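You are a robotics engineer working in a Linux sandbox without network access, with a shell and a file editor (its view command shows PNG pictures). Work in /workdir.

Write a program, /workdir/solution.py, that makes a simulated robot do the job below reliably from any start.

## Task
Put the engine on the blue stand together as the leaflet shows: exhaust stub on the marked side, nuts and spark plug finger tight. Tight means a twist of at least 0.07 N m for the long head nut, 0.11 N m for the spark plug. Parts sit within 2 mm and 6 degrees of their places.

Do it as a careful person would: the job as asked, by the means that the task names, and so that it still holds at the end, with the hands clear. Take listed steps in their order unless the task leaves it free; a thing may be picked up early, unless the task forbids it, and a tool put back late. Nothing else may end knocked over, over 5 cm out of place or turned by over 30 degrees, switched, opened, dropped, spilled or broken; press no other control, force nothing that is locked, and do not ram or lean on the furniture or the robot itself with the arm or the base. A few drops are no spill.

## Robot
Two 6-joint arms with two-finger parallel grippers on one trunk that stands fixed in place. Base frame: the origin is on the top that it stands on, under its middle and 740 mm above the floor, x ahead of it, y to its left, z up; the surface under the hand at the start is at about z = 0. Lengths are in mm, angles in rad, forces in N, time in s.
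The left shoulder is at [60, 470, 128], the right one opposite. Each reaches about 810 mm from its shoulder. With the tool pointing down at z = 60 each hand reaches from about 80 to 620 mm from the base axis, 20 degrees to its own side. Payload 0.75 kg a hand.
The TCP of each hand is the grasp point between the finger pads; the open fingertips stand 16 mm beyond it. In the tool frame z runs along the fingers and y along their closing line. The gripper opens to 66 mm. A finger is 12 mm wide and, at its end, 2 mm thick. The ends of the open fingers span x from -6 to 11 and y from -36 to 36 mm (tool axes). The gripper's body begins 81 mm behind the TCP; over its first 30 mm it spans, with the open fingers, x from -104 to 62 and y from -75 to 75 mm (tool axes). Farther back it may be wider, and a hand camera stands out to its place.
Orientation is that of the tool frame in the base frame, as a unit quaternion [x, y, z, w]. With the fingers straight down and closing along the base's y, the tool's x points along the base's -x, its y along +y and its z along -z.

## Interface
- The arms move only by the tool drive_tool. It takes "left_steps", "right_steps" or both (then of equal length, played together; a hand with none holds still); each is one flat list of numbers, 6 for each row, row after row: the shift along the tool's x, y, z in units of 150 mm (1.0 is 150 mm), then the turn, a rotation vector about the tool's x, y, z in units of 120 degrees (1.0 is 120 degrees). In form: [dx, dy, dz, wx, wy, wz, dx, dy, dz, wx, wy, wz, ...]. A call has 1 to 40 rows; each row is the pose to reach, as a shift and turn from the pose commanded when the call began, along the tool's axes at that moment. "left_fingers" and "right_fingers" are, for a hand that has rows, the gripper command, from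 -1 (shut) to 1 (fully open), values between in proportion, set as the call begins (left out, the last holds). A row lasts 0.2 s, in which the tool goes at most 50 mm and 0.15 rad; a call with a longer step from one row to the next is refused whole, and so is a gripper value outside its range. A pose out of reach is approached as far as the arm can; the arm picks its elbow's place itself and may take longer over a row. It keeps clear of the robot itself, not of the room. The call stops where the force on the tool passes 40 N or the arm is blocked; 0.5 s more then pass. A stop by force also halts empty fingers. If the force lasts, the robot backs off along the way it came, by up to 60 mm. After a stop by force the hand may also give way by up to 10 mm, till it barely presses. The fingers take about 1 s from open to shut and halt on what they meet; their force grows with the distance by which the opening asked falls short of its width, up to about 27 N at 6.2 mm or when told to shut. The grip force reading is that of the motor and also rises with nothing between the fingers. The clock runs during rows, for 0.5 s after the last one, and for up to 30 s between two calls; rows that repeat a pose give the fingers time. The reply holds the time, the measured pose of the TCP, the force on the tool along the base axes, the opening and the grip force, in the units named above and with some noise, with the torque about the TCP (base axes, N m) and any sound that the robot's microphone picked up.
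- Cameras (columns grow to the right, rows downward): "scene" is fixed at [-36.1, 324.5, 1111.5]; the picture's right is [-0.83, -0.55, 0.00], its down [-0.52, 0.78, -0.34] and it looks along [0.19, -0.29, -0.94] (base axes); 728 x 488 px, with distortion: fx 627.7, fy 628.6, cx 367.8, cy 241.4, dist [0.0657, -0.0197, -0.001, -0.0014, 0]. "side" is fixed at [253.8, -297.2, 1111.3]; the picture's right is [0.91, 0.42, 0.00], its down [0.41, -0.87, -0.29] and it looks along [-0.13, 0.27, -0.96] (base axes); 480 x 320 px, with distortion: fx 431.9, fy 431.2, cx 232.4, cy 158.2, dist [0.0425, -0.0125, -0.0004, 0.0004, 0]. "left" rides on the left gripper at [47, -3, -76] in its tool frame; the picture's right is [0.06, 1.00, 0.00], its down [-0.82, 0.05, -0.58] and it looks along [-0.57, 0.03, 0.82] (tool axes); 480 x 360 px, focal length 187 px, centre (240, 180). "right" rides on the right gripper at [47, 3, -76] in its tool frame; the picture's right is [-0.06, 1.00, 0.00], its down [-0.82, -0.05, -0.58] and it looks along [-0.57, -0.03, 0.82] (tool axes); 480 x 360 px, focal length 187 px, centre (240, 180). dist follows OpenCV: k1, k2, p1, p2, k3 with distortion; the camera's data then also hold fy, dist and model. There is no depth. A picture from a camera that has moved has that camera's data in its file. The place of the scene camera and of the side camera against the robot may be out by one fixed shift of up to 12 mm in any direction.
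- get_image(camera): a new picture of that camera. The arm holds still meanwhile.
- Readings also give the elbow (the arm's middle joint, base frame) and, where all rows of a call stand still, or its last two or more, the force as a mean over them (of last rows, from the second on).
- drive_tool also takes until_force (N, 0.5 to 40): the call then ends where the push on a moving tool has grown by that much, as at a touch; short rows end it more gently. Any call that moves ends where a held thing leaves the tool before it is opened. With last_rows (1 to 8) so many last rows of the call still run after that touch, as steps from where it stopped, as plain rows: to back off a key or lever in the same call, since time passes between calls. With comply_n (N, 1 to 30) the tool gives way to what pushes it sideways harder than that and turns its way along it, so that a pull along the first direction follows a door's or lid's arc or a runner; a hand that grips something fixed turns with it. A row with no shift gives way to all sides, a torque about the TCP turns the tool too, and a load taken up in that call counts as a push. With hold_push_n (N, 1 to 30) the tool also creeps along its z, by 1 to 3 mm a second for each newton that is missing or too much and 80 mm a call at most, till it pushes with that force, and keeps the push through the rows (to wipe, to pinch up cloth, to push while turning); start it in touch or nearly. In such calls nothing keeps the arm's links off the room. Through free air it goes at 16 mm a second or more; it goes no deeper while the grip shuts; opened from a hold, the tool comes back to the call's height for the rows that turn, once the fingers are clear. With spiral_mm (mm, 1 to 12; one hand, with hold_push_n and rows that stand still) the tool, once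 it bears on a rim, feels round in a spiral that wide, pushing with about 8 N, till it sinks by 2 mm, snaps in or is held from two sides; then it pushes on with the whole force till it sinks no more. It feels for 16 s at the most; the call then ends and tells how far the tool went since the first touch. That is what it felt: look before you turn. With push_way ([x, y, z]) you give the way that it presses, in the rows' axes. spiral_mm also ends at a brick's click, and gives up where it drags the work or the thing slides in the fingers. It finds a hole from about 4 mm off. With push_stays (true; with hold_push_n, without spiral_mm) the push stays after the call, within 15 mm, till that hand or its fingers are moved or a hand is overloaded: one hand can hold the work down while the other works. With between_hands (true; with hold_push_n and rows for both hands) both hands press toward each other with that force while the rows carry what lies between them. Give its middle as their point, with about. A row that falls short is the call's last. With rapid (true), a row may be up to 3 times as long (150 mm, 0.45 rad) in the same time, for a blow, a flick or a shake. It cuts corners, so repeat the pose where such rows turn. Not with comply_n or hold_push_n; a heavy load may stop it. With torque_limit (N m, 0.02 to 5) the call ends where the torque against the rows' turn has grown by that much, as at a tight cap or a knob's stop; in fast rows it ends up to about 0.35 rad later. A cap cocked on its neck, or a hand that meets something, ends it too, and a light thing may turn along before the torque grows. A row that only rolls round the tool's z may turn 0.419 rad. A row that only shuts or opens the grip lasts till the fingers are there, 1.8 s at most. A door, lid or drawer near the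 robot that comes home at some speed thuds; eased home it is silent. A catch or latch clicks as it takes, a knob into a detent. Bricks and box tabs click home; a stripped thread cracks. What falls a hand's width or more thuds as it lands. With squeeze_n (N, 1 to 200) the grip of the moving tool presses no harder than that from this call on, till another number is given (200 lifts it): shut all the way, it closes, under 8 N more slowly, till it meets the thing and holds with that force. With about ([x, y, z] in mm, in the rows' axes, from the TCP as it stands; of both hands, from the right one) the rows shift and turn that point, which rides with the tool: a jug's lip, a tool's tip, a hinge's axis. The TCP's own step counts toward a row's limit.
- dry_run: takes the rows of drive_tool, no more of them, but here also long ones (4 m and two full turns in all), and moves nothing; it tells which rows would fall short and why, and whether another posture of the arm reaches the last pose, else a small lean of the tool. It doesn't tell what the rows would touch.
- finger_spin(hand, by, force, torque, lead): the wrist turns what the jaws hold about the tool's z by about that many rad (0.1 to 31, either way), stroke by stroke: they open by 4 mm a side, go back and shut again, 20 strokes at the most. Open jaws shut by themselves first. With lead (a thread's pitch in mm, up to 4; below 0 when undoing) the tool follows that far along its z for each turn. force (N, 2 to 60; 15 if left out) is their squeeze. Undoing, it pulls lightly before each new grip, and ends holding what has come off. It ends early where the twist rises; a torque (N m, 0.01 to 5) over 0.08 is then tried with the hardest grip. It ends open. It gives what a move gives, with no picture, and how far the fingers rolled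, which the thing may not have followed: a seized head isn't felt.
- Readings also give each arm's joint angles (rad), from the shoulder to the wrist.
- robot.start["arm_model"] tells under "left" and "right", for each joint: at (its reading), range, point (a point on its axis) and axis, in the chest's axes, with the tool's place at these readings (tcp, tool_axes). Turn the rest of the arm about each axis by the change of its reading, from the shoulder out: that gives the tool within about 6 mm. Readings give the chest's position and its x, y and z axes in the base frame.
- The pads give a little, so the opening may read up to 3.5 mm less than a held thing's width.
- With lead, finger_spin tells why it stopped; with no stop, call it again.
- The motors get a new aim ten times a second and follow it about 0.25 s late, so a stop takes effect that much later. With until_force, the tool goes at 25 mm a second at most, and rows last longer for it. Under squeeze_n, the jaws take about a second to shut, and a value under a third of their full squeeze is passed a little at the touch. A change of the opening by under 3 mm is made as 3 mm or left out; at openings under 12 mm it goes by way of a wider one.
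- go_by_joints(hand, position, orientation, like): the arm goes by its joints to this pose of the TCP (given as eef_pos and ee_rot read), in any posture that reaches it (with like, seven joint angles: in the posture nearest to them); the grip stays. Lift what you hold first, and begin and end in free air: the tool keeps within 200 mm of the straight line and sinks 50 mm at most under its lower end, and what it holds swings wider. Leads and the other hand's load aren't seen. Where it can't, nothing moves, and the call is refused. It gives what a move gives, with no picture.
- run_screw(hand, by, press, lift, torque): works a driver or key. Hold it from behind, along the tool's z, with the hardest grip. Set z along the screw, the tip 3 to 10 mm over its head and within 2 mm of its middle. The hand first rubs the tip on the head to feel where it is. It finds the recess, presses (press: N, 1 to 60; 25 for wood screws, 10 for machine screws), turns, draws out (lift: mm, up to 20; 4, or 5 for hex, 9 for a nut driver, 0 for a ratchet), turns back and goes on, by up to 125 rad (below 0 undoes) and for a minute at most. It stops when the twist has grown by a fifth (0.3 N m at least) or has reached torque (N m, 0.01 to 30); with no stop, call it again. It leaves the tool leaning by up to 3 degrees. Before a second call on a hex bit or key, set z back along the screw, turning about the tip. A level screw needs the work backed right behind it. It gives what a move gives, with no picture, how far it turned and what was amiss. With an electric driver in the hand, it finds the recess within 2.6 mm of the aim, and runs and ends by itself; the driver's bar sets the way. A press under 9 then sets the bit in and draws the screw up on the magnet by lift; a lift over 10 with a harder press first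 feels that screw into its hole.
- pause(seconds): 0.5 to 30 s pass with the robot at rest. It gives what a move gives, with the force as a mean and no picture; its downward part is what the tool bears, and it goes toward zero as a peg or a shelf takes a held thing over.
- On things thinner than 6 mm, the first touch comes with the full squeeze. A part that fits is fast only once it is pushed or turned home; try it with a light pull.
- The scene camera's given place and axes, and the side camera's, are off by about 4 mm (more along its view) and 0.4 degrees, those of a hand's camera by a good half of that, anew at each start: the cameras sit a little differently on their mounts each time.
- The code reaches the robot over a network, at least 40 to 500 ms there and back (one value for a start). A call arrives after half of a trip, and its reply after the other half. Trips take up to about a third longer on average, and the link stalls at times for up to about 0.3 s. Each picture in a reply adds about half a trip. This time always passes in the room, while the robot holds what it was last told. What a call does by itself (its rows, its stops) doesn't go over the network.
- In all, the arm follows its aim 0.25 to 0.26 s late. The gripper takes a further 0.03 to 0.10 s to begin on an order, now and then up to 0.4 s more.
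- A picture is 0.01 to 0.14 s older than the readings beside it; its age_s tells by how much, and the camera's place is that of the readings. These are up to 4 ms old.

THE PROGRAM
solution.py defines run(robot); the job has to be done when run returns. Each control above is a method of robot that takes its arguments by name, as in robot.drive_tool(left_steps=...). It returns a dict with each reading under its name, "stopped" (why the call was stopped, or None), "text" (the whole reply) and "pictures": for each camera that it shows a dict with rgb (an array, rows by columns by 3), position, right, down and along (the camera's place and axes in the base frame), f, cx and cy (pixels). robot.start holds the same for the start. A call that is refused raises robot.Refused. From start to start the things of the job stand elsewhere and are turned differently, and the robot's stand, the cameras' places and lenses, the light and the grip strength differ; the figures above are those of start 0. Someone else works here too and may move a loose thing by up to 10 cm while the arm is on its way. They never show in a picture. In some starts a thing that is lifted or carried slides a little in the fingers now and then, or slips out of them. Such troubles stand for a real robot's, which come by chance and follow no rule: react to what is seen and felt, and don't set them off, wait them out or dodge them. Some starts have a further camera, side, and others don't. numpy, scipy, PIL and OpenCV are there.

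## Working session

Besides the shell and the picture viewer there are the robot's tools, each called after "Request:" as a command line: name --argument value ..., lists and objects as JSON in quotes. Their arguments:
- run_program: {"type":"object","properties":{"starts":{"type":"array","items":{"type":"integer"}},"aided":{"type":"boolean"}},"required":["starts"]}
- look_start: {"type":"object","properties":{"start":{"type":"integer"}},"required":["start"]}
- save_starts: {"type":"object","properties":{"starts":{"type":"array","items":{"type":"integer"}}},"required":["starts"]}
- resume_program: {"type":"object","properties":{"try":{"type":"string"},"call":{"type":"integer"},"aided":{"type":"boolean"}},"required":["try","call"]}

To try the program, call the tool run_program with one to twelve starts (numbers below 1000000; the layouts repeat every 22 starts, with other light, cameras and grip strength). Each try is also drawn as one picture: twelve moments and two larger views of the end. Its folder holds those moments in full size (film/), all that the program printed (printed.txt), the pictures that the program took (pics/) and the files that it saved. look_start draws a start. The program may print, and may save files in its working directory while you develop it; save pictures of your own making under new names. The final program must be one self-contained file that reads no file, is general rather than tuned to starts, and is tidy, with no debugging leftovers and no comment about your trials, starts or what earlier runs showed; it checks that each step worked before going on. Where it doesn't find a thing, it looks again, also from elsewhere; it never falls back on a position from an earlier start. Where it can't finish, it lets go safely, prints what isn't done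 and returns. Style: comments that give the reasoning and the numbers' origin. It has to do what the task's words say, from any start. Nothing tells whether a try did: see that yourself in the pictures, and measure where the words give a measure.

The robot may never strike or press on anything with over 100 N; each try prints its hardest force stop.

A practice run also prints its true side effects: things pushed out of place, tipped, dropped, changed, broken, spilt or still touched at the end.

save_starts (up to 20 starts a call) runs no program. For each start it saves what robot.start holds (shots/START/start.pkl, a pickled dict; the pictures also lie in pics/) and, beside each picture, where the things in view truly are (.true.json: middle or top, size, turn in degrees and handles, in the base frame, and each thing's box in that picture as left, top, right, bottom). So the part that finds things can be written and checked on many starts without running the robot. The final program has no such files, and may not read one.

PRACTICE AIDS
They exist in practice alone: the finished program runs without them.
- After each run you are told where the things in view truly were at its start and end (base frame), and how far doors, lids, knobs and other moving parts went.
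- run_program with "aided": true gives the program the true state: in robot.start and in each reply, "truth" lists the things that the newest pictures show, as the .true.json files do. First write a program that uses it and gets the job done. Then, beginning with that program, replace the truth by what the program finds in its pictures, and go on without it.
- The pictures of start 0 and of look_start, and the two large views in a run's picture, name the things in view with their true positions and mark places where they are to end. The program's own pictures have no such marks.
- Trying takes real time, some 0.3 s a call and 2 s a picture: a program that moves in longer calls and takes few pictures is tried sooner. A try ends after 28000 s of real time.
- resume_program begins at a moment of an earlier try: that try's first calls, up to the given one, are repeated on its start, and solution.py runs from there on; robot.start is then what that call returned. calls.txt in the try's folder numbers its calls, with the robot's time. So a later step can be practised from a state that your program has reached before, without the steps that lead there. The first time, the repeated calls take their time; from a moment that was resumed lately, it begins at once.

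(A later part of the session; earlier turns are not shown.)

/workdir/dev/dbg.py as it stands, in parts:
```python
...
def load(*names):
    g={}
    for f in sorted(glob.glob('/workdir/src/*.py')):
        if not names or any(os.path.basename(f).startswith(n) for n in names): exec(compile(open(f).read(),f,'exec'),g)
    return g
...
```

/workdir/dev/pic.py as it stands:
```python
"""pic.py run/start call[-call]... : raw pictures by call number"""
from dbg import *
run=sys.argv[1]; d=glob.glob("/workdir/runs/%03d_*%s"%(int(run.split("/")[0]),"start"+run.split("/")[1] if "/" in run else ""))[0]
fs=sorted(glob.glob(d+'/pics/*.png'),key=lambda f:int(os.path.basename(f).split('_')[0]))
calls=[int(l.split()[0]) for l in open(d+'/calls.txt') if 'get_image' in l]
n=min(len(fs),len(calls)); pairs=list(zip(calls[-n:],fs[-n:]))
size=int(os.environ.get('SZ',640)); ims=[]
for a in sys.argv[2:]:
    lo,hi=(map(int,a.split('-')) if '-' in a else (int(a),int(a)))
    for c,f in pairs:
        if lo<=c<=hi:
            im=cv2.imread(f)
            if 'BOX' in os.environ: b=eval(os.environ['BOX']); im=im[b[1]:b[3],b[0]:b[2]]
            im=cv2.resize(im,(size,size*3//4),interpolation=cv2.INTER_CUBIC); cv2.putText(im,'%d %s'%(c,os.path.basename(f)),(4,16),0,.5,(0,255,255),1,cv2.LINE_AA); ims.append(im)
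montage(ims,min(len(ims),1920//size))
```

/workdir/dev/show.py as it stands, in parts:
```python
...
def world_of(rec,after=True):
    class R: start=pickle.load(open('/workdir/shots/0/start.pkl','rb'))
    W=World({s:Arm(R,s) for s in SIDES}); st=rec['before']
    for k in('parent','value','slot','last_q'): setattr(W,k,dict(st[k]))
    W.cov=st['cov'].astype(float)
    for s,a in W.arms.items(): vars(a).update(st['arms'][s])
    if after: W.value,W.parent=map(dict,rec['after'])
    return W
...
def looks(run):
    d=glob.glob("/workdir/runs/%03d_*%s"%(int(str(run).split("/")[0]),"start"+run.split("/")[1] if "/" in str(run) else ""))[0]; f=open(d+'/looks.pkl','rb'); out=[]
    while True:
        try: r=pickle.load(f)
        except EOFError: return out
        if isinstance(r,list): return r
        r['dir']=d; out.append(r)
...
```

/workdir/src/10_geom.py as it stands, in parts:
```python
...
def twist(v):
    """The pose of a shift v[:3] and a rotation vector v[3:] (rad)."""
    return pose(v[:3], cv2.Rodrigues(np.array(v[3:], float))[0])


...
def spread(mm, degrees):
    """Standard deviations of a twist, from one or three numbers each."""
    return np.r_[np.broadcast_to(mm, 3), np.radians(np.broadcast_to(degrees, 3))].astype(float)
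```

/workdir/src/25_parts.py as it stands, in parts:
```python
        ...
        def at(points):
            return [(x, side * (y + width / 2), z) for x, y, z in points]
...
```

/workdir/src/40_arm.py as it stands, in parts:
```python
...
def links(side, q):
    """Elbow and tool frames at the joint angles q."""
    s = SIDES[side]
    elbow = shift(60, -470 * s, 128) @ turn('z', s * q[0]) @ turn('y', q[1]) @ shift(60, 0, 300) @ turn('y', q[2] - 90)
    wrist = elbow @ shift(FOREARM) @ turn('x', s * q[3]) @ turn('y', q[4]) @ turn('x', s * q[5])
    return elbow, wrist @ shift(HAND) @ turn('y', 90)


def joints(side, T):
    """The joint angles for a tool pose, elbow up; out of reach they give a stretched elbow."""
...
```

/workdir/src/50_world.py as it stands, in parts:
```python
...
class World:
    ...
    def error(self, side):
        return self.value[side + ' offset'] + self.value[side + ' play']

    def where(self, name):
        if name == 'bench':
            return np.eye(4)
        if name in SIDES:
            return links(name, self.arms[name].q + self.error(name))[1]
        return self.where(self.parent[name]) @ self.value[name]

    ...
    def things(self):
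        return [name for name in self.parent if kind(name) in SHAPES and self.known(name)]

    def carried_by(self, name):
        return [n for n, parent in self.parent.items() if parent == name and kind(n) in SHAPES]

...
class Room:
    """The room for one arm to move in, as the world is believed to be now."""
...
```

```bash
cd /workdir; for s in 5 9; do echo "=== $s"; grep -n "== mark\|== trouble\|Could not\|^plan" runs/026_start$s/printed.txt | head -20; done; awk '/== mark fit base gasket/{c++} c==1' runs/026_start5/printed.txt | cut -c1-230 | head -70
```

```text
=== 5
19:== mark calibrate left call 0 t 0 real 295 cpu 57 12:54:35
26:== mark calibrate right call 7 t 47.3 real 352 cpu 60 12:55:32
46:== mark fit dowel 0 call 19 t 82.5 real 398 cpu 65 12:56:18
47:plan dowel 0 right drop 45.3 merit 2.43 tilt -20
94:== mark fit dowel 1 call 47 t 136.1 real 490 cpu 77 12:57:50
95:plan dowel 1 right drop 5.3 merit 3.60 tilt 15
153:== mark fit base gasket 2 call 81 t 204.3 real 615 cpu 96 12:59:55
154:plan base gasket left drop 58.8 merit 2.62 tilt 5
186:Could not put on a base gasket: the base gasket is not where it was.
187:== trouble Lost('the base gasket is not where it was') call 96   File "solution.py", line 1905, in g
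196:== mark fit base gasket 2 call 99 t 237.3 real 674 cpu 103 13:00:53
197:Could not put on a base gasket: no hand reaches both the base gasket and its place.
198:== trouble Trouble('no hand reaches both the base gasket and its place') call 99   File "solution.py", line 1771, in work
208:== mark fit base gasket 2 call 103 t 240.9 real 679 cpu 103 13:00:59
209:Could not put on a base gasket: no hand reaches both the base gasket and its place.
210:== trouble Trouble('no hand reaches both the base gasket and its place') call 103   File "solution.py", line 1771, in work
220:== mark fit base gasket 2 call 107 t 244.4 real 685 cpu 103 13:01:05
221:Could not put on a base gasket: no hand reaches both the base gasket and its place.
222:== trouble Trouble('no hand reaches both the base gasket and its place') call 107   File "solution.py", line 1771, in work
=== 9
19:== mark calibrate left call 0 t 0 real 215 cpu 43 12:53:14
26:== mark calibrate right call 7 t 49.8 real 285 cpu 46 12:54:24
46:== mark fit dowel 0 call 17 t 76.1 real 342 cpu 52 12:55:21
47:plan dowel 0 right drop 59.3 merit 1.98 tilt -25
100:== mark fit dowel 1 call 49 t 138.5 real 453 cpu 65 12:57:12
101:plan dowel 1 right drop 7.3 merit 3.39 tilt 20
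159:== mark fit base gasket 2 call 83 t 202.5 real 568 cpu 82 12:59:06
160:plan base gasket left drop 58.8 merit 2.66 tilt -5
192:Could not put on a base gasket: the base gasket is not where it was.
193:== trouble Lost('the base gasket is not where it was') call 99   File "solution.py", line 1905, in g
203:== mark fit base gasket 2 call 103 t 240.8 real 640 cpu 90 13:00:19
204:Could not put on a base gasket: no hand reaches both the base gasket and its place.
205:== trouble Trouble('no hand reaches both the base gasket and its place') call 103   File "solution.py", line 1771, in work
214:== mark fit base gasket 2 call 106 t 242.2 real 645 cpu 91 13:00:23
215:Could not put on a base gasket: no hand reaches both the base gasket and its place.
216:== trouble Trouble('no hand reaches both the base gasket and its place') call 106   File "solution.py", line 1771, in work
226:== mark fit base gasket 2 call 110 t 245.1 real 650 cpu 91 13:00:29
227:Could not put on a base gasket: no hand reaches both the base gasket and its place.
228:== trouble Trouble('no hand reaches both the base gasket and its place') call 110   File "solution.py", line 1771, in work
== mark fit base gasket 2 call 81 t 204.3 real 615 cpu 96 12:59:55
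plan base gasket left drop 58.8 merit 2.62 tilt 5
   #82 t210 r n14 by [  80.1 -267.1   66.3] miss [-0.9 -1.9  1.5] dq [-0.05 -0.45  0.19 -0.22 -0.02 -0.11] F [2.1 2.3 2.7]
   #84 see s crankcase 0.73 moved [ 0.01  0.    0.05 -0.   -0.02 -0.01]
   #84 see s board+ 0.68 moved [ 0.28 -0.55  0.04 -0.01 -0.02  0.11]
   #84 see s rest+ 0.88 moved [-0.   -0.02 -0.01 -0.03 -0.    0.  ]
   #84 see s cylinder 0.92 moved [ 0.01 -0.01 -0.03 -0.01 -0.01  0.  ]
   #84 see s head 0.79 moved [ 0.01 -0.    0.01  0.01 -0.   -0.  ]
   #84 see s leaflet 0.75 moved [ 0.11 -0.05  0.01  0.   -0.04 -0.02]
   #84 see s crankcase 0.58 moved [-0.09  0.07  0.04  0.    0.01  0.01]
   #84 see s board+ 0.55 moved [ 0.09  0.07 -0.04 -0.01 -0.02 -0.  ]
   #84 see s rest+ 0.57 moved [ 0.01  0.38 -0.03  0.05  0.05 -0.03]
   #84 see s cylinder 0.69 moved [ 0.16  0.05  0.01  0.02 -0.04 -0.01]
   #84 see s head 0.00 moved [0. 0. 0. 0. 0. 0.]
   #84 see s leaflet 0.19 moved [0. 0. 0. 0. 0. 0.]
   #85 t214 l fingers 17.9 -> 17.6 force 0.0 moved [-1.8  1.3 -0.3]
   #86 t217 l n11 by [-200.73 -160.66 -210.95] miss [-1.37 -2.64  0.95] dq [-0.04  0.2  -0.29  0.68 -0.15 -0.17] F [ 0.  -2.7  0.3]
   #87 see l rest+ 0.85 moved [-0.29  1.29 -0.82 -0.13 -0.1  -0.39]
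   #87 see l base gasket 0.92 moved [-0.03  0.06 -0.1  -0.01 -0.01  0.05]
   #88 t221 l n7 by [  3.35   3.   -61.61] miss [-0.35  0.2   0.31] dq [-0.17 -0.25  0.11  0.25 -0.   -0.01] F [-0.4 -0.3  2.1]
   #89 see l rest+ 0.81 moved [ 0.63 -0.68 -0.15  0.   -0.02 -0.02]
   #89 see l base gasket 0.92 moved [ 0.06 -0.03 -0.01  0.04  0.05 -0.05]
   #90 t225 l n8 by [ -0.44  -0.57 -20.17] miss [-0.36 -0.63 -0.33] dq [ 0.02  0.23 -0.08  0.18 -0.08 -0.3 ] F [ 0.5 -0.6  1.9]
   #91 see l rest+ 0.77 moved [ 0.07 -0.24  0.14  0.04 -0.04 -0.17]
   #91 see l base gasket 0.91 moved [-0.01 -0.02  0.03  0.04  0.05  0.  ]
take miss [ 0.2  -0.65  0.54]
   #92 t228 l fingers 0.0 -> 6.5 force 33.1 moved [-0.4  0.7 -0.6]
   #93 see l base gasket 0.91 moved [ 0.04 -0.26 -0.   -0.12 -0.44  0.09]
   #94 t231 l n5 by [ 0.06 -0.22 39.66] miss [-1.16  1.12  1.44] dq [ 0.21 -0.82  0.21  0.04  0.25 -0.36] F [ 0.7 -0.2 -1.3]
   #95 see l crankcase 0.61 moved [-1.2   0.24 -1.39  0.18  0.13 -0.12]
   #95 see l base gasket 0.90 moved [-0.04  0.01 -0.11  0.44 -0.34 -0.02]
   #96 drive_tool: {} stopped in row 11 (left hand): the force on the tool passed its limit at 41 N (the readings are from after the stop); the commanded pose is now the measured one | heard: thud stops so far: 1, the hardest at 4
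   #96 t235 l n10 by [ 110.17 -261.94  176.95] miss [-13.07  52.64 -22.75] dq [-0.59 -9.38 18.43 -0.98 -4.58 -3.27] F [ 0.7 -4.9  1.4]
Could not put on a base gasket: the base gasket is not where it was.
== trouble Lost('the base gasket is not where it was') call 96   File "solution.py", line 1905, in g
    return f(self, what)
  File "solution.py", line 1733, in fit
    Fitting(plan).run()
    ~~~~~~~~~~~~~~~~~^^
  File "solution.py", line 1543, in run
    raise Lost(self.name) from None

   #99 t237 l fingers 20.0 -> 20.0 force 0.1 moved [ 0.6  1.9 -0.7]
```

```bash
cd /workdir; awk '/== mark fit base gasket/{c++} c==1' runs/026_start9/printed.txt | cut -c1-260 | sed -n 14,40p; grep -n "^ *9[4-9]\b" runs/026_start5/calls.txt | cut -c1-200; cd dev; python3 pic.py 26/5 93-99; cp ../v/a.png ../v/b.png;  python3 pic.py 26/9 93-102
```

```text
   #86 see s head 0.00 moved [0. 0. 0. 0. 0. 0.]
   #86 see s leaflet 0.46 moved [0. 0. 0. 0. 0. 0.]
   #87 t211 l fingers 17.9 -> 17.5 force 0.1 moved [-2.5  2.  -0.1]
   #89 t220 l n35 by [-202.59 -180.08 -209.54] miss [ 0.59 -1.32  2.34] dq [-0.28 -0.21 -0.34  0.22  0.16 -0.34] F [ 0.7 -1.1  1.1]
   #90 see l rest+ 0.84 moved [-1.08  1.66  0.44  0.16 -0.06 -0.09]
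   #90 see l base gasket 0.93 moved [-0.06  0.    0.04 -0.11 -0.01 -0.09]
   #91 t224 l n7 by [  1.58   2.37 -61.84] miss [ 0.72 -0.87  1.64] dq [-0.18 -0.2  -0.24  0.04  0.24 -0.25] F [-0.4 -0.5  1. ]
   #92 see l rest+ 0.82 moved [ 0.28  0.81  0.34 -0.01 -0.1   0.12]
   #92 see l base gasket 0.89 moved [-0.03  0.05  0.04 -0.01  0.    0.01]
   #93 t227 l n8 by [ -0.02   0.69 -21.44] miss [-0.78 -0.29 -0.06] dq [ 0.31 -0.11  0.09 -0.04 -0.18 -0.46] F [0.7 0.6 1.7]
   #94 see l rest+ 0.78 moved [-0.08  0.32  0.32  0.03 -0.05 -0.03]
   #94 see l base gasket 0.86 moved [-0.01  0.03  0.06 -0.02  0.05  0.02]
take miss [-0.92  0.82  0.35]
   #95 t230 l fingers 0.0 -> 6.5 force 33.3 moved [-1.2 -0.1 -0.6]
   #96 see l base gasket 0.87 moved [ 1.36 -0.81 -0.19  0.    0.02 -0.39]
   #97 t233 l n5 by [-0.41 -0.2  39.9 ] miss [-0.89  1.5  -0.3 ] dq [0.08 0.01 0.09 0.02 0.32 0.45] F [ 0.4  1.  -2.8]
   #98 see l crankcase 0.00 moved [0. 0. 0. 0. 0. 0.]
   #98 see l base gasket 0.87 moved [ 0.   -0.    0.11 -0.32 -0.07 -0.16]
   #99 drive_tool: {} stopped in row 11 (left hand): the held thing left the tool; the commanded pose is now the measured one | 
   #99 t238 l n10 by [ 103.98 -235.17  178.72] miss [ 3.62  2.87 -4.32] dq [-0.41  0.07  0.74 -0.39 -0.05 -0.15] F [-0.5  2.2 -2.1]
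Could not put on a base gasket: the base gasket is not where it was.
== trouble Lost('the base gasket is not where it was') call 99   File "solution.py", line 1905, in g
    return f(self, what)
  File "solution.py", line 1733, in fit
    Fitting(plan).run()
    ~~~~~~~~~~~~~~~~~^^
  File "solution.py", line 1543, in run
94:94 230.9 s drive_tool
95:95 231.2 s get_image
96:96 235.1 s drive_tool
97:97 235.3 s get_image
98:98 235.8 s get_image
99:99 237.3 s drive_tool
```

View /workdir/v/b.png

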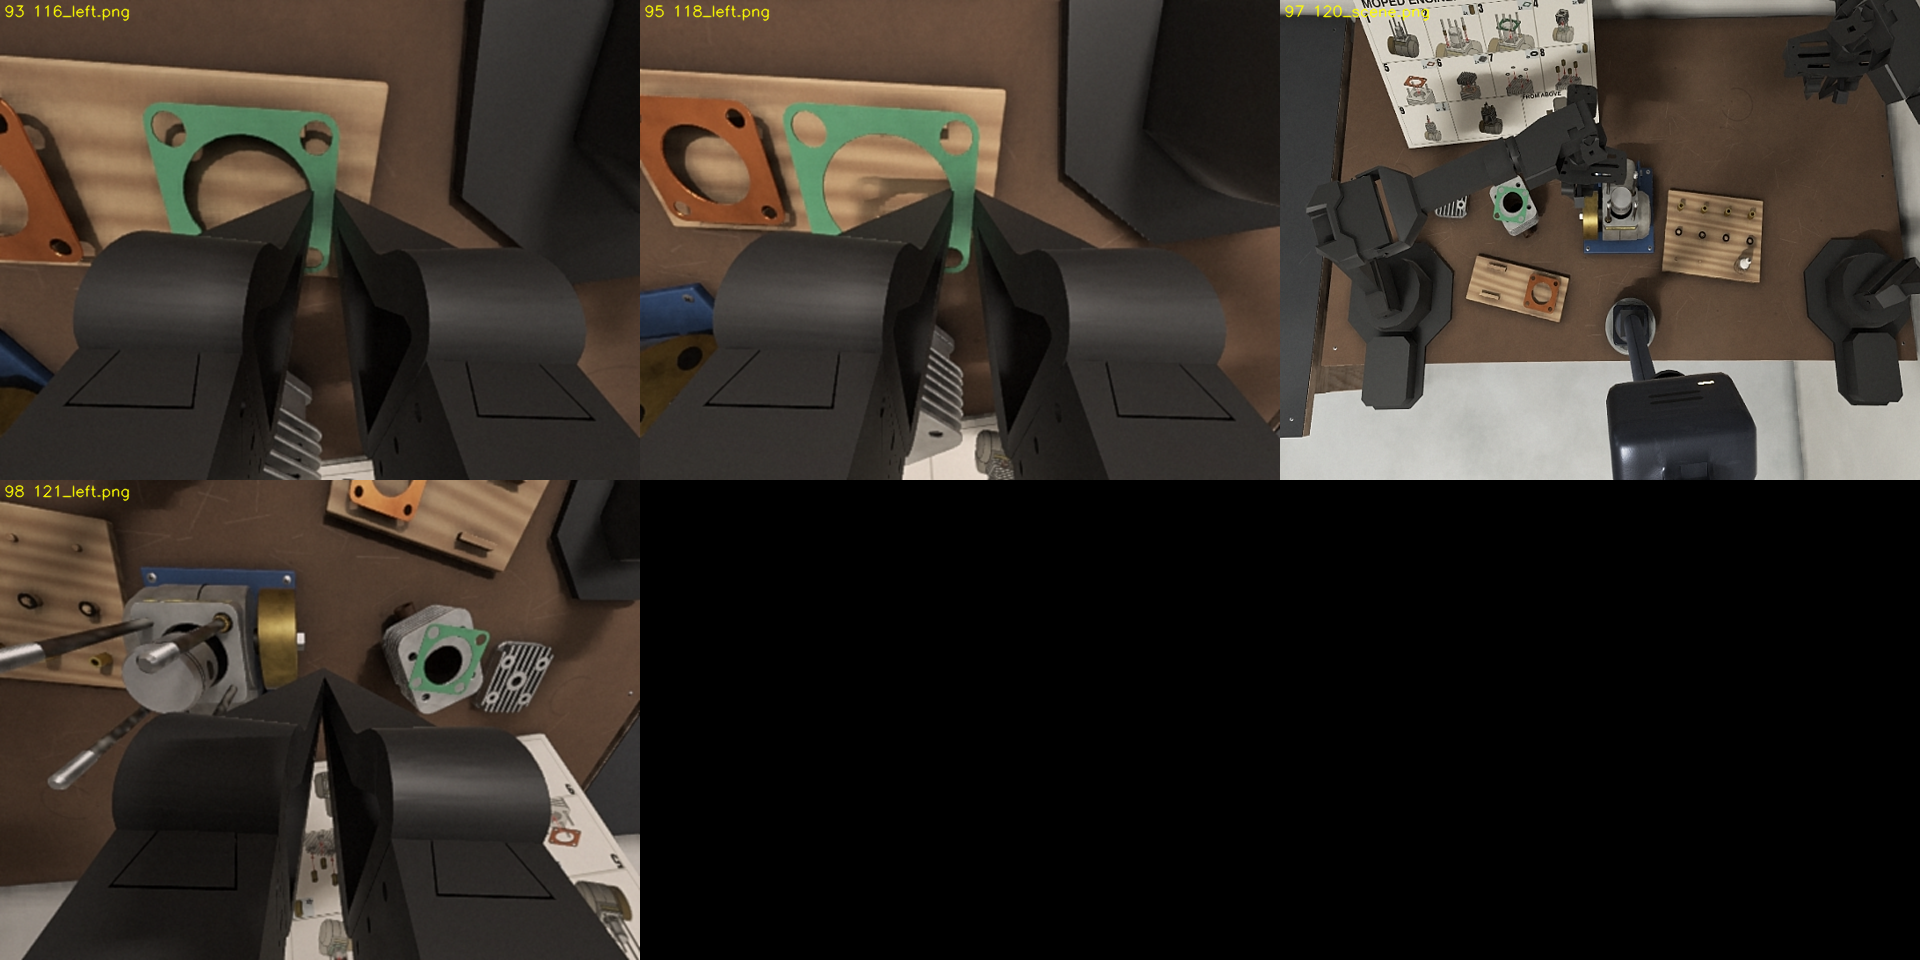

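View /workdir/v/a.png

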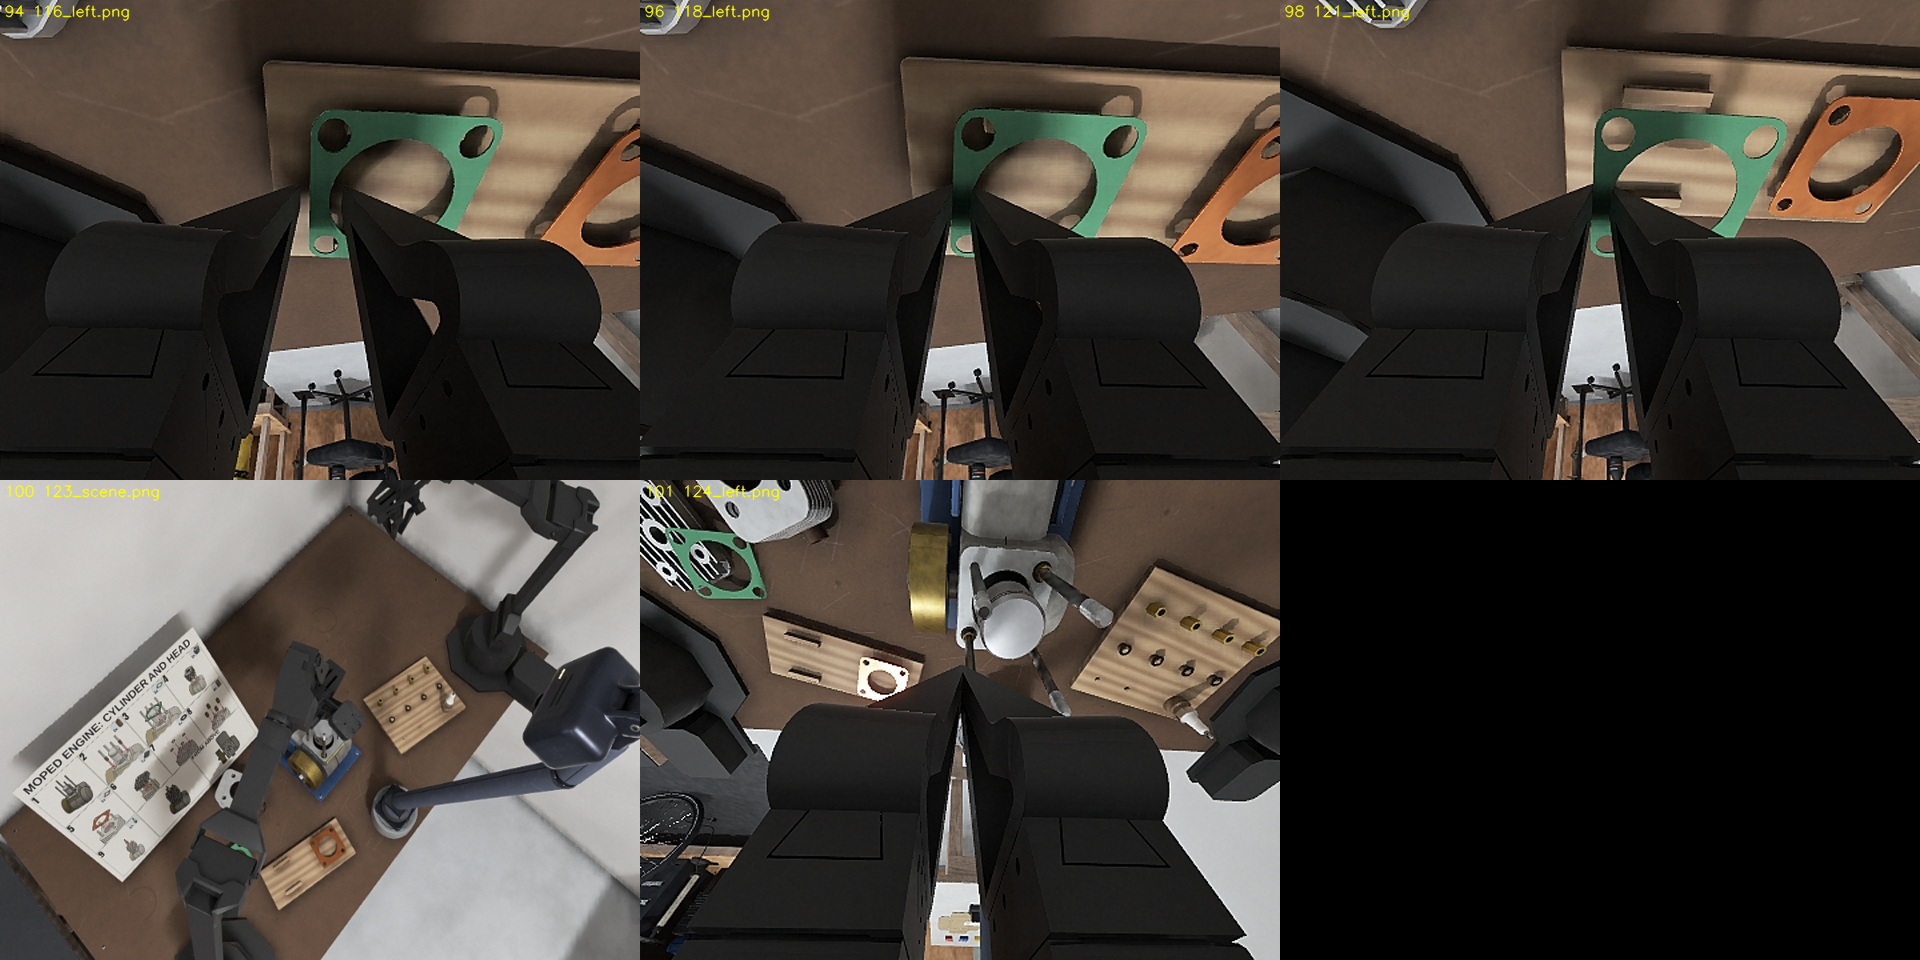

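```bash
cd /workdir/dev; cat dbg.py; cat > y1.py <<'E'
from show import *
globals().update(load('1','2','3','4','5','6','7'))
np.set_printoptions(suppress=True,precision=1,linewidth=200)
run,call=sys.argv[1],int(sys.argv[2])
L=looks(run); rec=[r for r in L if r['call']<call][-1]; W=world_of(rec)
log=pickle.load(open(rec['dir']+'/calls.pkl','rb'))
c=[l for l in log if l[0]==call][0]; print(c[3]['text'])
side='left' if 'left_steps' in c[2] else 'right'
rows=np.reshape(c[2][side+'_steps'],(-1,6))*spread(150,120)
A=links(side,W.arms[side].aim)[1]
room=Room(W,side,W.arms[side].width)
held=W.carried_by(side)
for r in [np.zeros(6),*rows]:
    q=joints(side,A@twist(r)); T=links(side,q+W.error(side))[1]
    print(q,T[:3,3],round(room.at(q),1),[(T@W.value[h])[:3,3] for h in held])
for n in W.things(): print(n,W.where(n)[:3,3])
E
python3 y1.py 26/5 96; python3 y1.py 26/9 99 | head -50
```

```text
import pickle,glob,os,sys
def load(*names):
    g={}
    for f in sorted(glob.glob('/workdir/src/*.py')):
        if not names or any(os.path.basename(f).startswith(n) for n in names): exec(compile(open(f).read(),f,'exec'),g)
    return g
import numpy as np,cv2
def overlay(view,items,sc=4,box=None,pad=12,size=None,label=''):
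    pts=[view.sight(s,T,c)[1] for s,T,c in items]
    al=np.vstack(pts) if len(pts) and sum(map(len,pts)) else np.array([[150,0],[330,200]])
    if box is None:
        lo,hi=al.min(0)-pad,al.max(0)+pad; c=(lo+hi)/2; h=(hi-lo).max()/2
        box=(c[0]-h,c[1]-h,c[0]+h,c[1]+h)
    if size: sc=size/(box[2]-box[0])
    M=np.array([[sc,0,-box[0]*sc],[0,sc,-box[1]*sc]],float)
    im=cv2.warpAffine(np.ascontiguousarray(view.rgb[:,:,::-1]),M,(int(round((box[2]-box[0])*sc)),int(round((box[3]-box[1])*sc))),flags=cv2.INTER_CUBIC)
    for k,p in enumerate(pts):
        for u in p@M[:,:2].T+M[:,2]: cv2.circle(im,(int(u[0]*16),int(u[1]*16)),14,[(0,0,255),(0,255,0),(255,255,0),(255,0,255)][k%4],-1,cv2.LINE_AA,4)
    cv2.putText(im,str(label),(4,16),0,.5,(0,255,255),1,cv2.LINE_AA)
    return im
def montage(ims,cols,out='/workdir/v/a.png'):
    ims=list(ims)
    while len(ims)%cols: ims.append(np.zeros_like(ims[0]))
    cv2.imwrite(out,np.vstack([np.hstack(ims[i:i+cols]) for i in range(0,len(ims),cols)]))
time_s: 235.1
left_eef_pos: [193.3, 102.3, 226.8]
left_ee_rot: [0.041, 0.996, 0.046, -0.06]
left_contact_force: [0.7, -4.9, 1.4]
left_torque: [0.0, 0.07, 0.02]
left_grip_width: 0.0
left_grasp_force: 23.2
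left_joint angles: [1.187, 0.199, 0.0, 1.325, 0.073, 1.751, 1.112]
left_elbow: [104.0, 361.0, 409.9]
right_eef_pos: [307.9, -285.7, 322.3]
right_ee_rot: [0.001, 1.0, -0.005, -0.003]
right_contact_force: [-0.2, 0.2, -0.3]
right_torque: [-0.04, 0.03, 0.0]
right_grip_width: 19.2
right_grasp_force: 0.0
right_joint angles: [0.642, -0.115, 0.0, 1.386, -0.005, 1.883, 0.642]
right_elbow: [80.1, -454.9, 432.9]
left joints allow a turn about the tool's z of: [4.014, -1.92]
chest position: [0.2, -0.0, 128.1]
chest axes: [[1.0, 0.0, 0.0], [0.0, 1.0, 0.0], [0.0, 0.0, 1.0]]
heard: thud
stops so far: 1, the hardest at 41 N
stopped in row 11 (left hand): the force on the tool passed its limit at 41 N (the readings are from after the stop); the commanded pose is now the measured one
[ 71.8 -28.4 146.8   4.7  63.1  53.3] [100.  301.5  80.2] 30.8 [array([ 89. , 275.1,  69.7])]
[ 71.1 -24.7 139.9   4.7  66.4  54.2] [109.9 277.2 100.3] 50.2 [array([ 99.5, 250.6,  89.7])]
[ 70.9 -20.9 132.8   4.7  69.7  55.4] [119.1 251.8 120.2] 45.9 [array([109.3, 225. , 109.6])]
[ 70.6 -16.9 125.4   4.7  73.1  56.6] [128.7 226.4 139.8] 45.9 [array([119.4, 199.4, 129.2])]
[ 70.4 -12.8 117.7   4.7  76.6  57.8] [138.6 200.9 159. ] 61.4 [array([129.9, 173.7, 148.4])]
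[ 70.1  -8.5 109.6   4.7  80.4  59.1] [149.  175.3 177.7] 49.1 [array([140.8, 147.9, 167.1])]
[ 69.8  -3.9 101.1   4.7  84.3  60.5] [159.7 149.7 195.9] 51.7 [array([152.2, 122.2, 185.3])]
[69.5  1.1 91.8  4.7 88.6 62. ] [171.1 124.  213.5] 49.6 [array([164.2,  96.3, 202.9])]
[69.2  6.5 81.7  4.7 93.3 63.6] [183.   98.4 230.3] 32.3 [array([176.9,  70.5, 219.6])]
[68.8 12.8 70.1  4.8 98.6 65.4] [195.9  72.6 246. ] 22.0 [array([190.6,  44.6, 235.2])]
[ 68.3  20.2  56.3   4.8 105.   67.7] [210.  47. 260.] 22.5 [array([205.8,  18.9, 249.1])]
[ 68.3  20.2  56.3   4.8 105.   67.7] [210.  47. 260.] 22.5 [array([205.8,  18.9, 249.1])]
dowel 0 [177.6  43.7 111.6]
dowel 1 [225.8  -4.1 111.1]
washer 2 [ 178.3 -106.4   20.5]
washer 3 [ 172.2 -156.    20.6]
washer 4 [ 166.1 -205.6   20.6]
washer 5 [ 160.  -255.3   20.7]
nut 6 [ 227.9 -112.5   11.3]
nut 7 [ 221.8 -162.1   11.4]
nut 8 [ 215.7 -211.8   11.5]
nut 9 [ 209.6 -261.4   11.6]
plug 10 [ 112.2 -234.3   15.4]
base gasket [ 85.8 282.1  63.5]
head gasket [ 63.  180.3  21.6]
crankcase [201.8  19.7 117.8]
board [ 174.1 -181.5   -0.6]
rest [ 75.1 230.9   0.6]
cylinder [221.6 235.8   0.1]
head [258.7 378.2   0. ]
leaflet [473.6 280.1   0. ]
time_s: 237.5
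left_eef_pos: [202.9, 58.6, 247.3]
left_ee_rot: [0.998, -0.013, -0.061, -0.016]
left_contact_force: [-0.5, 2.2, -2.1]
left_torque: [-0.03, -0.04, 0.0]
left_grip_width: 0.0
left_grasp_force: 22.7
left_joint angles: [1.19, 0.335, 0.0, 1.058, 0.103, 1.824, -1.957]
left_elbow: [117.2, 326.0, 391.9]
right_eef_pos: [319.1, -337.9, 321.7]
right_ee_rot: [0.0, 1.0, -0.005, -0.009]
right_contact_force: [0.6, -0.3, 0.5]
right_torque: [-0.03, 0.09, -0.02]
right_grip_width: 19.5
right_grasp_force: 0.0
right_joint angles: [0.473, -0.169, 0.0, 1.443, -0.002, 1.888, 0.471]
right_elbow: [67.0, -466.1, 434.0]
left joints allow a turn about the tool's z of: [1.047, -4.887]
chest position: [0.1, -0.0, 127.9]
chest axes: [[1.0, 0.0, 0.0], [0.0, 1.0, 0.0], [0.0, 0.0, 1.0]]
stopped in row 11 (left hand): the held thing left the tool; the commanded pose is now the measured one
[  72.4  -22.8  142.9    6.5   63.3 -127. ] [100.5 278.5  79.3] 40.0 [array([ 97.3, 249.8,  67.8])]
[  71.6  -19.   136.4    6.5   66.6 -125.7] [110.3 255.7  94.9] 56.3 [array([108. , 227.1,  83.1])]
[  71.3  -15.7  129.7    6.4   69.9 -124.4] [118.7 231.5 113. ] 75.2 [array([117. , 202.8, 101.2])]
[  71.   -12.3  122.7    6.4   73.3 -123.1] [127.5 207.4 131.2] 71.3 [array([126.4, 178.7, 119.4])]
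[  70.7   -8.8  115.5    6.3   76.8 -121.8] [136.6 183.6 149.3] 51.7 [array([136.2, 154.9, 137.6])]
[  70.4   -5.1  107.9    6.3   80.6 -120.4] [146.  160.  167.5] 31.7 [array([146.4, 131.3, 155.8])]
[  70.1   -1.2   99.9    6.2   84.5 -118.9] [155.9 136.7 185.7] 43.6 [array([157. , 107.9, 174.1])]
[  69.7    3.    91.3    6.2   88.7 -117.3] [166.2 113.6 203.9] 38.2 [array([168.1,  84.9, 192.3])]
[  69.3    7.6   81.9    6.1   93.4 -115.6] [177.1  91.  222.1] 23.1 [array([179.9,  62.3, 210.5])]
[  68.9   12.8   71.3    6.    98.6 -113.6] [188.7  68.8 240.3] 15.5 [array([192.5,  40.3, 228.7])]
[  68.3   18.9   58.8    6.   104.7 -111.3] [201.3  47.4 258.3] 19.1 [array([206.3,  19.1, 246.7])]
[  68.3   18.9   58.8    6.   104.7 -111.3] [201.3  47.4 258.3] 19.1 [array([206.3,  19.1, 246.7])]
dowel 0 [178.2  44.4 112.5]
dowel 1 [225.6  -3.9 112.3]
washer 2 [ 133.8 -158.2   20.8]
washer 3 [ 121.2 -206.6   20.7]
washer 4 [ 108.7 -255.    20.6]
washer 5 [  96.2 -303.4   20.5]
nut 6 [ 182.2 -170.7   11.5]
nut 7 [ 169.6 -219.1   11.4]
nut 8 [ 157.1 -267.5   11.3]
nut 9 [ 144.6 -315.9   11.2]
plug 10 [  51.6 -276.4   15.4]
base gasket [ 95.3 256.2  60.8]
head gasket [ 68.7 155.7  21.1]
crankcase [201.8  20.1 119. ]
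board [ 119.8 -232.    -0.5]
rest [ 82.9 205.8   0.2]
cylinder [279.1 213.   -0. ]
```

```bash
cd /workdir; awk '/== mark fit dowel 1/{c++} c==1' runs/026_start6/printed.txt | cut -c1-250 | grep -v "see s " | head -70; echo; awk '/== mark fit dowel 0/{c++} c==1' runs/026_start1/printed.txt | cut -c1-250 | grep -v "see s " | head -60
```

```text
== mark fit dowel 1 call 45 t 130.0 real 524 cpu 89 12:58:41
plan dowel 1 right drop 5.3 merit 3.59 tilt 15
   #46 t138 r fingers 19.4 -> 19.1 force 0.1 moved [1.1 0.4 0.5]
   #48 t146 r n28 by [  32.84 -207.05 -150.23] miss [-1.14  0.35 -0.57] dq [ 0.1  -0.13  0.31  0.24 -0.38 -0.51] F [0.4 1.  2. ]
   #49 see r board+ 0.66 moved [ 0.57 -1.07 -0.02 -0.37 -0.04  0.25]
   #49 see r dowel 1 0.33 moved [0. 0. 0. 0. 0. 0.]
   #50 t150 r n6 by [  2.05  -1.17 -59.07] miss [ 0.95 -0.43  0.37] dq [-0.29  0.15 -0.25  0.14  0.47 -0.61] F [-0.3 -0.2  1.1]
   #51 see r board+ 0.64 moved [-0.02 -0.21 -0.73 -0.01  0.05 -0.16]
   #51 see r dowel 1 0.34 moved [0. 0. 0. 0. 0. 0.]
   #52 t154 r n8 by [ -0.28   0.18 -21.21] miss [0.48 1.22 0.31] dq [ 0.14  0.21 -0.42 -0.29  0.25  0.83] F [1.3 0.7 1.4]
   #53 see r board+ 0.64 moved [ 0.31 -0.09 -0.11  0.02  0.02 -0.06]
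   #53 see r dowel 1 0.45 moved [ 0.11  0.34  0.03 -0.03  0.01 -0.  ]
take miss [ 0.47  1.7  -0.16]
   #54 t158 r fingers 0.0 -> 8.6 force 20.3 moved [-0.7 -0.1 -1.2]
   #55 see r dowel 1 0.39 moved [0. 0. 0. 0. 0. 0.]
   #56 t161 r n5 by [-0.95  0.56 40.09] miss [-0.45  0.74  0.01] dq [ 0.25  0.25 -0.38 -0.34  0.38  0.59] F [ 0.8  0.7 -1.7]
   #57 see r crankcase 0.63 moved [ 0.08  0.05  0.07  0.01  0.   -0.02]
   #57 see r dowel 1 0.45 moved [-0.25 -0.09  0.11 -1.21 -0.05 -0.  ]
   #57 see r dowel 1 0.46 moved [-0.9  -0.45  0.87 -3.49 -0.55 -0.  ]
   #58 t165 r n11 by [ 16.7  156.   187.68] miss [ 0.5  -0.4   0.22] dq [-0.22 -0.   -0.01  0.38  0.08 -0.16] F [-1.8 -5.5 -2.3]
   #59 see r crankcase 0.72 moved [-0.01  0.55  0.36  0.15 -0.    0.01]
   #59 see r dowel 1 0.47 moved [ 0.19 -0.91 -0.27  1.51  0.58  0.  ]
   #60 t167 r n1 by [ 0.41 -0.9  -5.22] miss [-1.61  0.    0.42] dq [ 0.32 -0.22  0.24 -0.36 -0.17  0.63] F [2.5 5.4 2.1]
   #61 t169 r n3 by [ 1.64  0.   -7.94] miss [-1.64  0.2   1.34] dq [ 0.23 -0.19  0.04 -0.1  -0.04  0.41] F [1.6 6.5 2. ]
   #62 see r crankcase 0.73 moved [-0.01  0.21  0.2   0.07  0.   -0.03]
   #62 see r dowel 1 0.50 moved [ 0.13 -0.06 -0.11  0.17 -0.34  0.  ]
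over [ 1.55 -0.7   5.65] 0.25661069177803897
   #63 t173 r n11 by [  1.72  -0.33 -11.67] miss [-0.52  0.43  2.57] dq [ 0.08 -0.42  0.23 -0.01 -0.49 -0.14] F [0.9 5.  2.3]
   #64 see r crankcase 0.75 moved [ 0.12  0.37  0.19  0.1  -0.02 -0.03]
   #64 see r dowel 1 0.51 moved [-0.17 -0.08 -0.   -0.48  0.27  0.  ]
after [ 0.21 -0.72 -3.51] 1.1522547614498713 [0.9 5.  2.3]
   #65 t176 r n7 by [  0.65  -0.17 -30.04] miss [-0.05  0.47  1.24] dq [ 0.05 -0.09 -0.07 -0.06 -0.11  0.07] F [1.8 5.  1.9]
   #66 see r right 0.60 moved [0. 0. 0. 0. 0. 0.]
   #66 see r crankcase 0.75 moved [ 0.3   0.07 -0.27  0.01 -0.04 -0.03]
   #66 see r dowel 1 0.53 moved [-0.09 -0.    0.04  0.25  0.6   0.  ]
lower 75.78692079893116 [-0.05 -0.75 77.44] 0.7749087267041658 [1.8 5.  1.9]
   #67 t180 r n7 by [  0.71  -0.63 -29.96] miss [-0.11  1.03  1.46] dq [ 0.1   0.22 -0.63 -0.12  0.45  0.1 ] F [-0.6  0.3  1.7]
   #68 see r crankcase 0.70 moved [ 0.24  0.52 -0.26  0.07 -0.04 -0.05]
   #68 see r dowel 1 0.52 moved [-0.03  0.01  0.06 -0.28 -0.3   0.  ]
lower 47.444285312181194 [-0.02 -0.71 49.26] 0.3187489396598021 [-0.6  0.3  1.7]
   #69 t184 r n7 by [  0.36  -0.74 -30.04] miss [-0.46  0.74  0.74] dq [ 0.18  0.01 -0.17 -0.27  0.03 -0.07] F [0.2 0.7 0.9]
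   #70 see r crankcase 0.67 moved [ 0.11  0.3   0.13  0.06 -0.03 -0.01]
   #70 see r dowel 1 0.36 moved [0. 0. 0. 0. 0. 0.]
   #70 see r dowel 1 0.48 moved [-0.97 -0.16  0.02 -0.63  0.06  0.  ]
lower 19.261151722162808 [-0.82 -0.92 19.88] 0.6619924166946682 [0.2 0.7 0.9]
   #71 t188 r n3 by [ -0.43  -0.9  -14.59] miss [0.63 1.2  3.99] dq [ 0.01 -0.12 -0.55 -0.08  0.3   0.11] F [ 1.2 -1.1  3.5]
   #72 see r crankcase 0.64 moved [ 0.15  0.49 -0.19  0.08 -0.04 -0.02]
   #72 see r dowel 1 0.36 moved [0. 0. 0. 0. 0. 0.]
   #72 see r dowel 1 0.56 moved [ 0.6  -1.53  0.22 -4.85 -0.04  0.01]
lower 5.299999999999997 [-0.22 -2.26  9.72] 5.056999235948625 [ 1.2 -1.1  3.5]
   #73 drive_tool: {'until_force': 14} stopped in row 2 (right hand): the force on the tool changed by as much as was asked; the commanded pose now lies on the row's line, as far along as the tool got | 
   #73 t191 r n1 by [-0.68 -0.54 -4.68] miss [ 3.08 -8.76 -0.22] dq [-1.43 -2.16  3.66  1.91 -2.42 -2.19] F [-1.3 -9.9  5.7]
Could not put on a dowel: the dowel is not where it was.
== trouble Lost('the dowel is not where it was') call 73   File "solution.py", line 1905, in g
    return f(self, what)
  File "solution.py", line 1733, in fit
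    Fitting(plan).run()
    ~~~~~~~~~~~~~~~~~^^
  File "solution.py", line 1543, in run
    raise Lost(self.name) from None

   #76 t193 r fingers 20.0 -> 20.0 force 0.0 moved [-0.3  6.4  1.1]
   #77 t197 r n13 by [ -0.84   0.34 120.08] miss [-1.26  2.86  1.82] dq [ 0.07 -1.04  1.55  0.46 -2.35  0.3 ] F [-2.  -5.7 -3. ]

== mark fit dowel 0 call 17 t 78.0 real 363 cpu 57 12:55:42
plan dowel 1 right drop 51.3 merit 1.52 tilt -45
   #18 t82 r fingers 19.4 -> 19.1 force 0.1 moved [0.1 1.  0.3]
   #21 t94 r n40 by [-216.85 -210.37 -139.31] miss [-0.55 -0.03  1.51] dq [ 0.12 -0.26 -0.1  -0.06  0.17  0.47] F [0.1 0.5 1.7]
   #22 see r board+ 0.64 moved [-1.78  0.66 -0.48  0.4  -0.01 -0.36]
   #22 see r dowel 1 0.66 moved [-0.09 -0.5   0.07  0.03  0.01 -0.01]
   #23 t98 r n7 by [  0.5    0.65 -62.96] miss [ 0.2   1.45 -1.34] dq [ 0.01  0.66 -0.33  0.14  0.04 -0.55] F [1.1 0.9 1.1]
   #24 see r board+ 0.60 moved [-0.11  0.14 -0.94  0.27  0.11  0.01]
   #24 see r dowel 1 0.61 moved [ 0.   -0.02 -0.04  0.    0.    0.  ]
   #25 t102 r n8 by [ -0.28  -2.04 -19.75] miss [0.78 0.64 0.45] dq [-0.07 -0.27  0.11  0.14 -0.28 -0.06] F [1.1 0.7 1.9]
   #26 see r board+ 0.61 moved [ 0.    0.11 -0.31  0.    0.05 -0.01]
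   #26 see r dowel 1 0.64 moved [-0.03 -0.02 -0.01 -0.01 -0.01 -0.  ]
take miss [ 0.12 -0.82 -0.84]
   #27 t106 r fingers 0.0 -> 8.2 force 29.5 moved [-0.9 -1.  -0.7]
   #28 see r dowel 1 0.67 moved [ 0.1  -0.06 -0.3  -0.03 -0.12 -0.  ]
   #29 t109 r n5 by [-0.39  1.   40.26] miss [-0.91 -1.4  -0.36] dq [ 0.14  0.01  0.07 -0.21  0.16  0.37] F [-0.2 -0.4 -2.1]
   #30 see r crankcase 0.00 moved [0. 0. 0. 0. 0. 0.]
   #30 see r dowel 1 0.49 moved [-0.1  -0.01 -0.04  0.03 -0.24  0.  ]
   #32 t116 r n20 by [160.34 256.61 194.69] miss [-0.54 -0.81  0.01] dq [-0.   -0.01 -0.15 -0.04  0.54  0.4 ] F [0.2 0.2 0.6]
   #33 see r crankcase 0.59 moved [-1.    0.14  0.32  0.14  0.18 -0.12]
   #33 see r dowel 1 0.63 moved [ 0.19 -0.19  0.49  0.46 -0.99 -0.  ]
   #34 t119 r n1 by [-0.01 -0.14 -5.86] miss [ 0.21  0.44 -0.34] dq [-0.13  0.17 -0.19  0.46  0.23 -0.51] F [0.7 4.3 1.5]
   #35 t121 r n3 by [-0.14 -0.51 -7.18] miss [-0.06 -0.29 -0.82] dq [-0.03 -0.    0.13  0.15 -0.03 -0.16] F [0.2 0.1 1.5]
   #36 see r crankcase 0.56 moved [-0.1   0.13 -0.22  0.03  0.   -0.07]
   #36 see r dowel 1 0.64 moved [ 0.04 -0.12 -0.15  0.49 -0.71 -0.  ]
over [0.35 0.17 3.8 ] 0.9605449103972249
   #37 t125 r n11 by [ 0.21 -0.16 -9.88] miss [-0.01  0.06 -0.52] dq [-0.07 -0.03  0.26  0.53 -0.36 -0.68] F [0.7 1.3 1.5]
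   #38 see r crankcase 0.60 moved [ 0.11 -0.19  0.    0.   -0.03 -0.  ]
   #38 see r dowel 1 0.62 moved [-0.07 -0.05 -0.23  1.64 -0.57  0.  ]
after [-0.11 -0.49 -6.72] 1.4949726379574524 [0.7 1.3 1.5]
   #39 t129 r n7 by [  0.8   -1.65 -30.3 ] miss [0.4  1.25 3.  ] dq [-0.12 -0.05 -0.21  0.9  -0.15 -0.72] F [0.1 3.4 3.2]
   #40 see r crankcase 0.53 moved [-0.01  0.04  0.07  0.04 -0.01 -0.03]
   #40 see r dowel 1 0.00 moved [0. 0. 0. 0. 0. 0.]
   #40 see r dowel 1 0.00 moved [0. 0. 0. 0. 0. 0.]
lower 72.5784501162529 [-0.8  -1.18 75.57] 0.6143437579531883 [0.1 3.4 3.2]
   #41 t133 r n5 by [  0.04  -1.53 -24.33] miss [0.26 1.23 2.83] dq [-0.13 -0.04 -0.26  1.02  0.03 -1.05] F [0.7 3.1 3.3]
   #42 see r crankcase 0.57 moved [ 0.21 -0.01 -0.04  0.   -0.06 -0.01]
   #42 see r dowel 1 0.00 moved [0. 0. 0. 0. 0. 0.]
   #42 see r dowel 1 0.00 moved [0. 0. 0. 0. 0. 0.]
lower 51.3 [-0.58 -1.29 54.31] 0.5410113759959765 [0.7 3.1 3.3]
   #43 t136 r n1 by [-0.11 -1.25 -2.91] miss [0.01 1.35 2.31] dq [-0.01  0.   -0.26  0.44 -0.06 -0.21] F [1.5 4.8 2.3]
   #44 see r crankcase 0.59 moved [-0.12  0.04  0.    0.01 -0.   -0.01]
   #44 see r dowel 1 0.00 moved [0. 0. 0. 0. 0. 0.]
   #44 see r dowel 1 0.00 moved [0. 0. 0. 0. 0. 0.]
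lower 51.3 [-0.68 -1.23 53.66] 0.42553354710137414 [1.5 4.8 2.3]
   #45 t139 r fingers 19.4 -> 19.1 force 0.0 moved [-0.6  1.   0.8]
   #46 see r crankcase 0.58 moved [-0.13  0.2   0.08  0.03 -0.02  0.01]
   #46 see r dowel 1 0.00 moved [0. 0. 0. 0. 0. 0.]
let go [0. 0. 0.] 0.0
   #47 t141 r n1 by [-0.1  -5.26  4.58] miss [ 0.7  -1.04 -1.68] dq [-0.24  0.02  0.24  0.82  0.09 -0.41] F [ 1.1  4.2 -1.1]
   #48 t144 r n7 by [-1.2   0.8  70.34] miss [ 2.   -1.   -1.74] dq [-0.29 -0.06  0.42  0.4  -0.32 -0.17] F [ 1.1 -0.7 -1.7]
   #49 see r crankcase 0.63 moved [-0.33 -0.21 -0.52 -0.06  0.07 -0.02]
   #49 see r dowel 1 0.00 moved [0. 0. 0. 0. 0. 0.]
   #49 see r dowel 1 0.00 moved [0. 0. 0. 0. 0. 0.]
clear [0. 0. 0.] 0.0 0.0
Could not put on a dowel: the dowel is not where it was.
== trouble Lost('the dowel is not where it was') call 49   File "solution.py", line 1733, in fit
    Fitting(plan).run()
    ~~~~~~~~~~~~~~~~~^^
  File "solution.py", line 1546, in run
```

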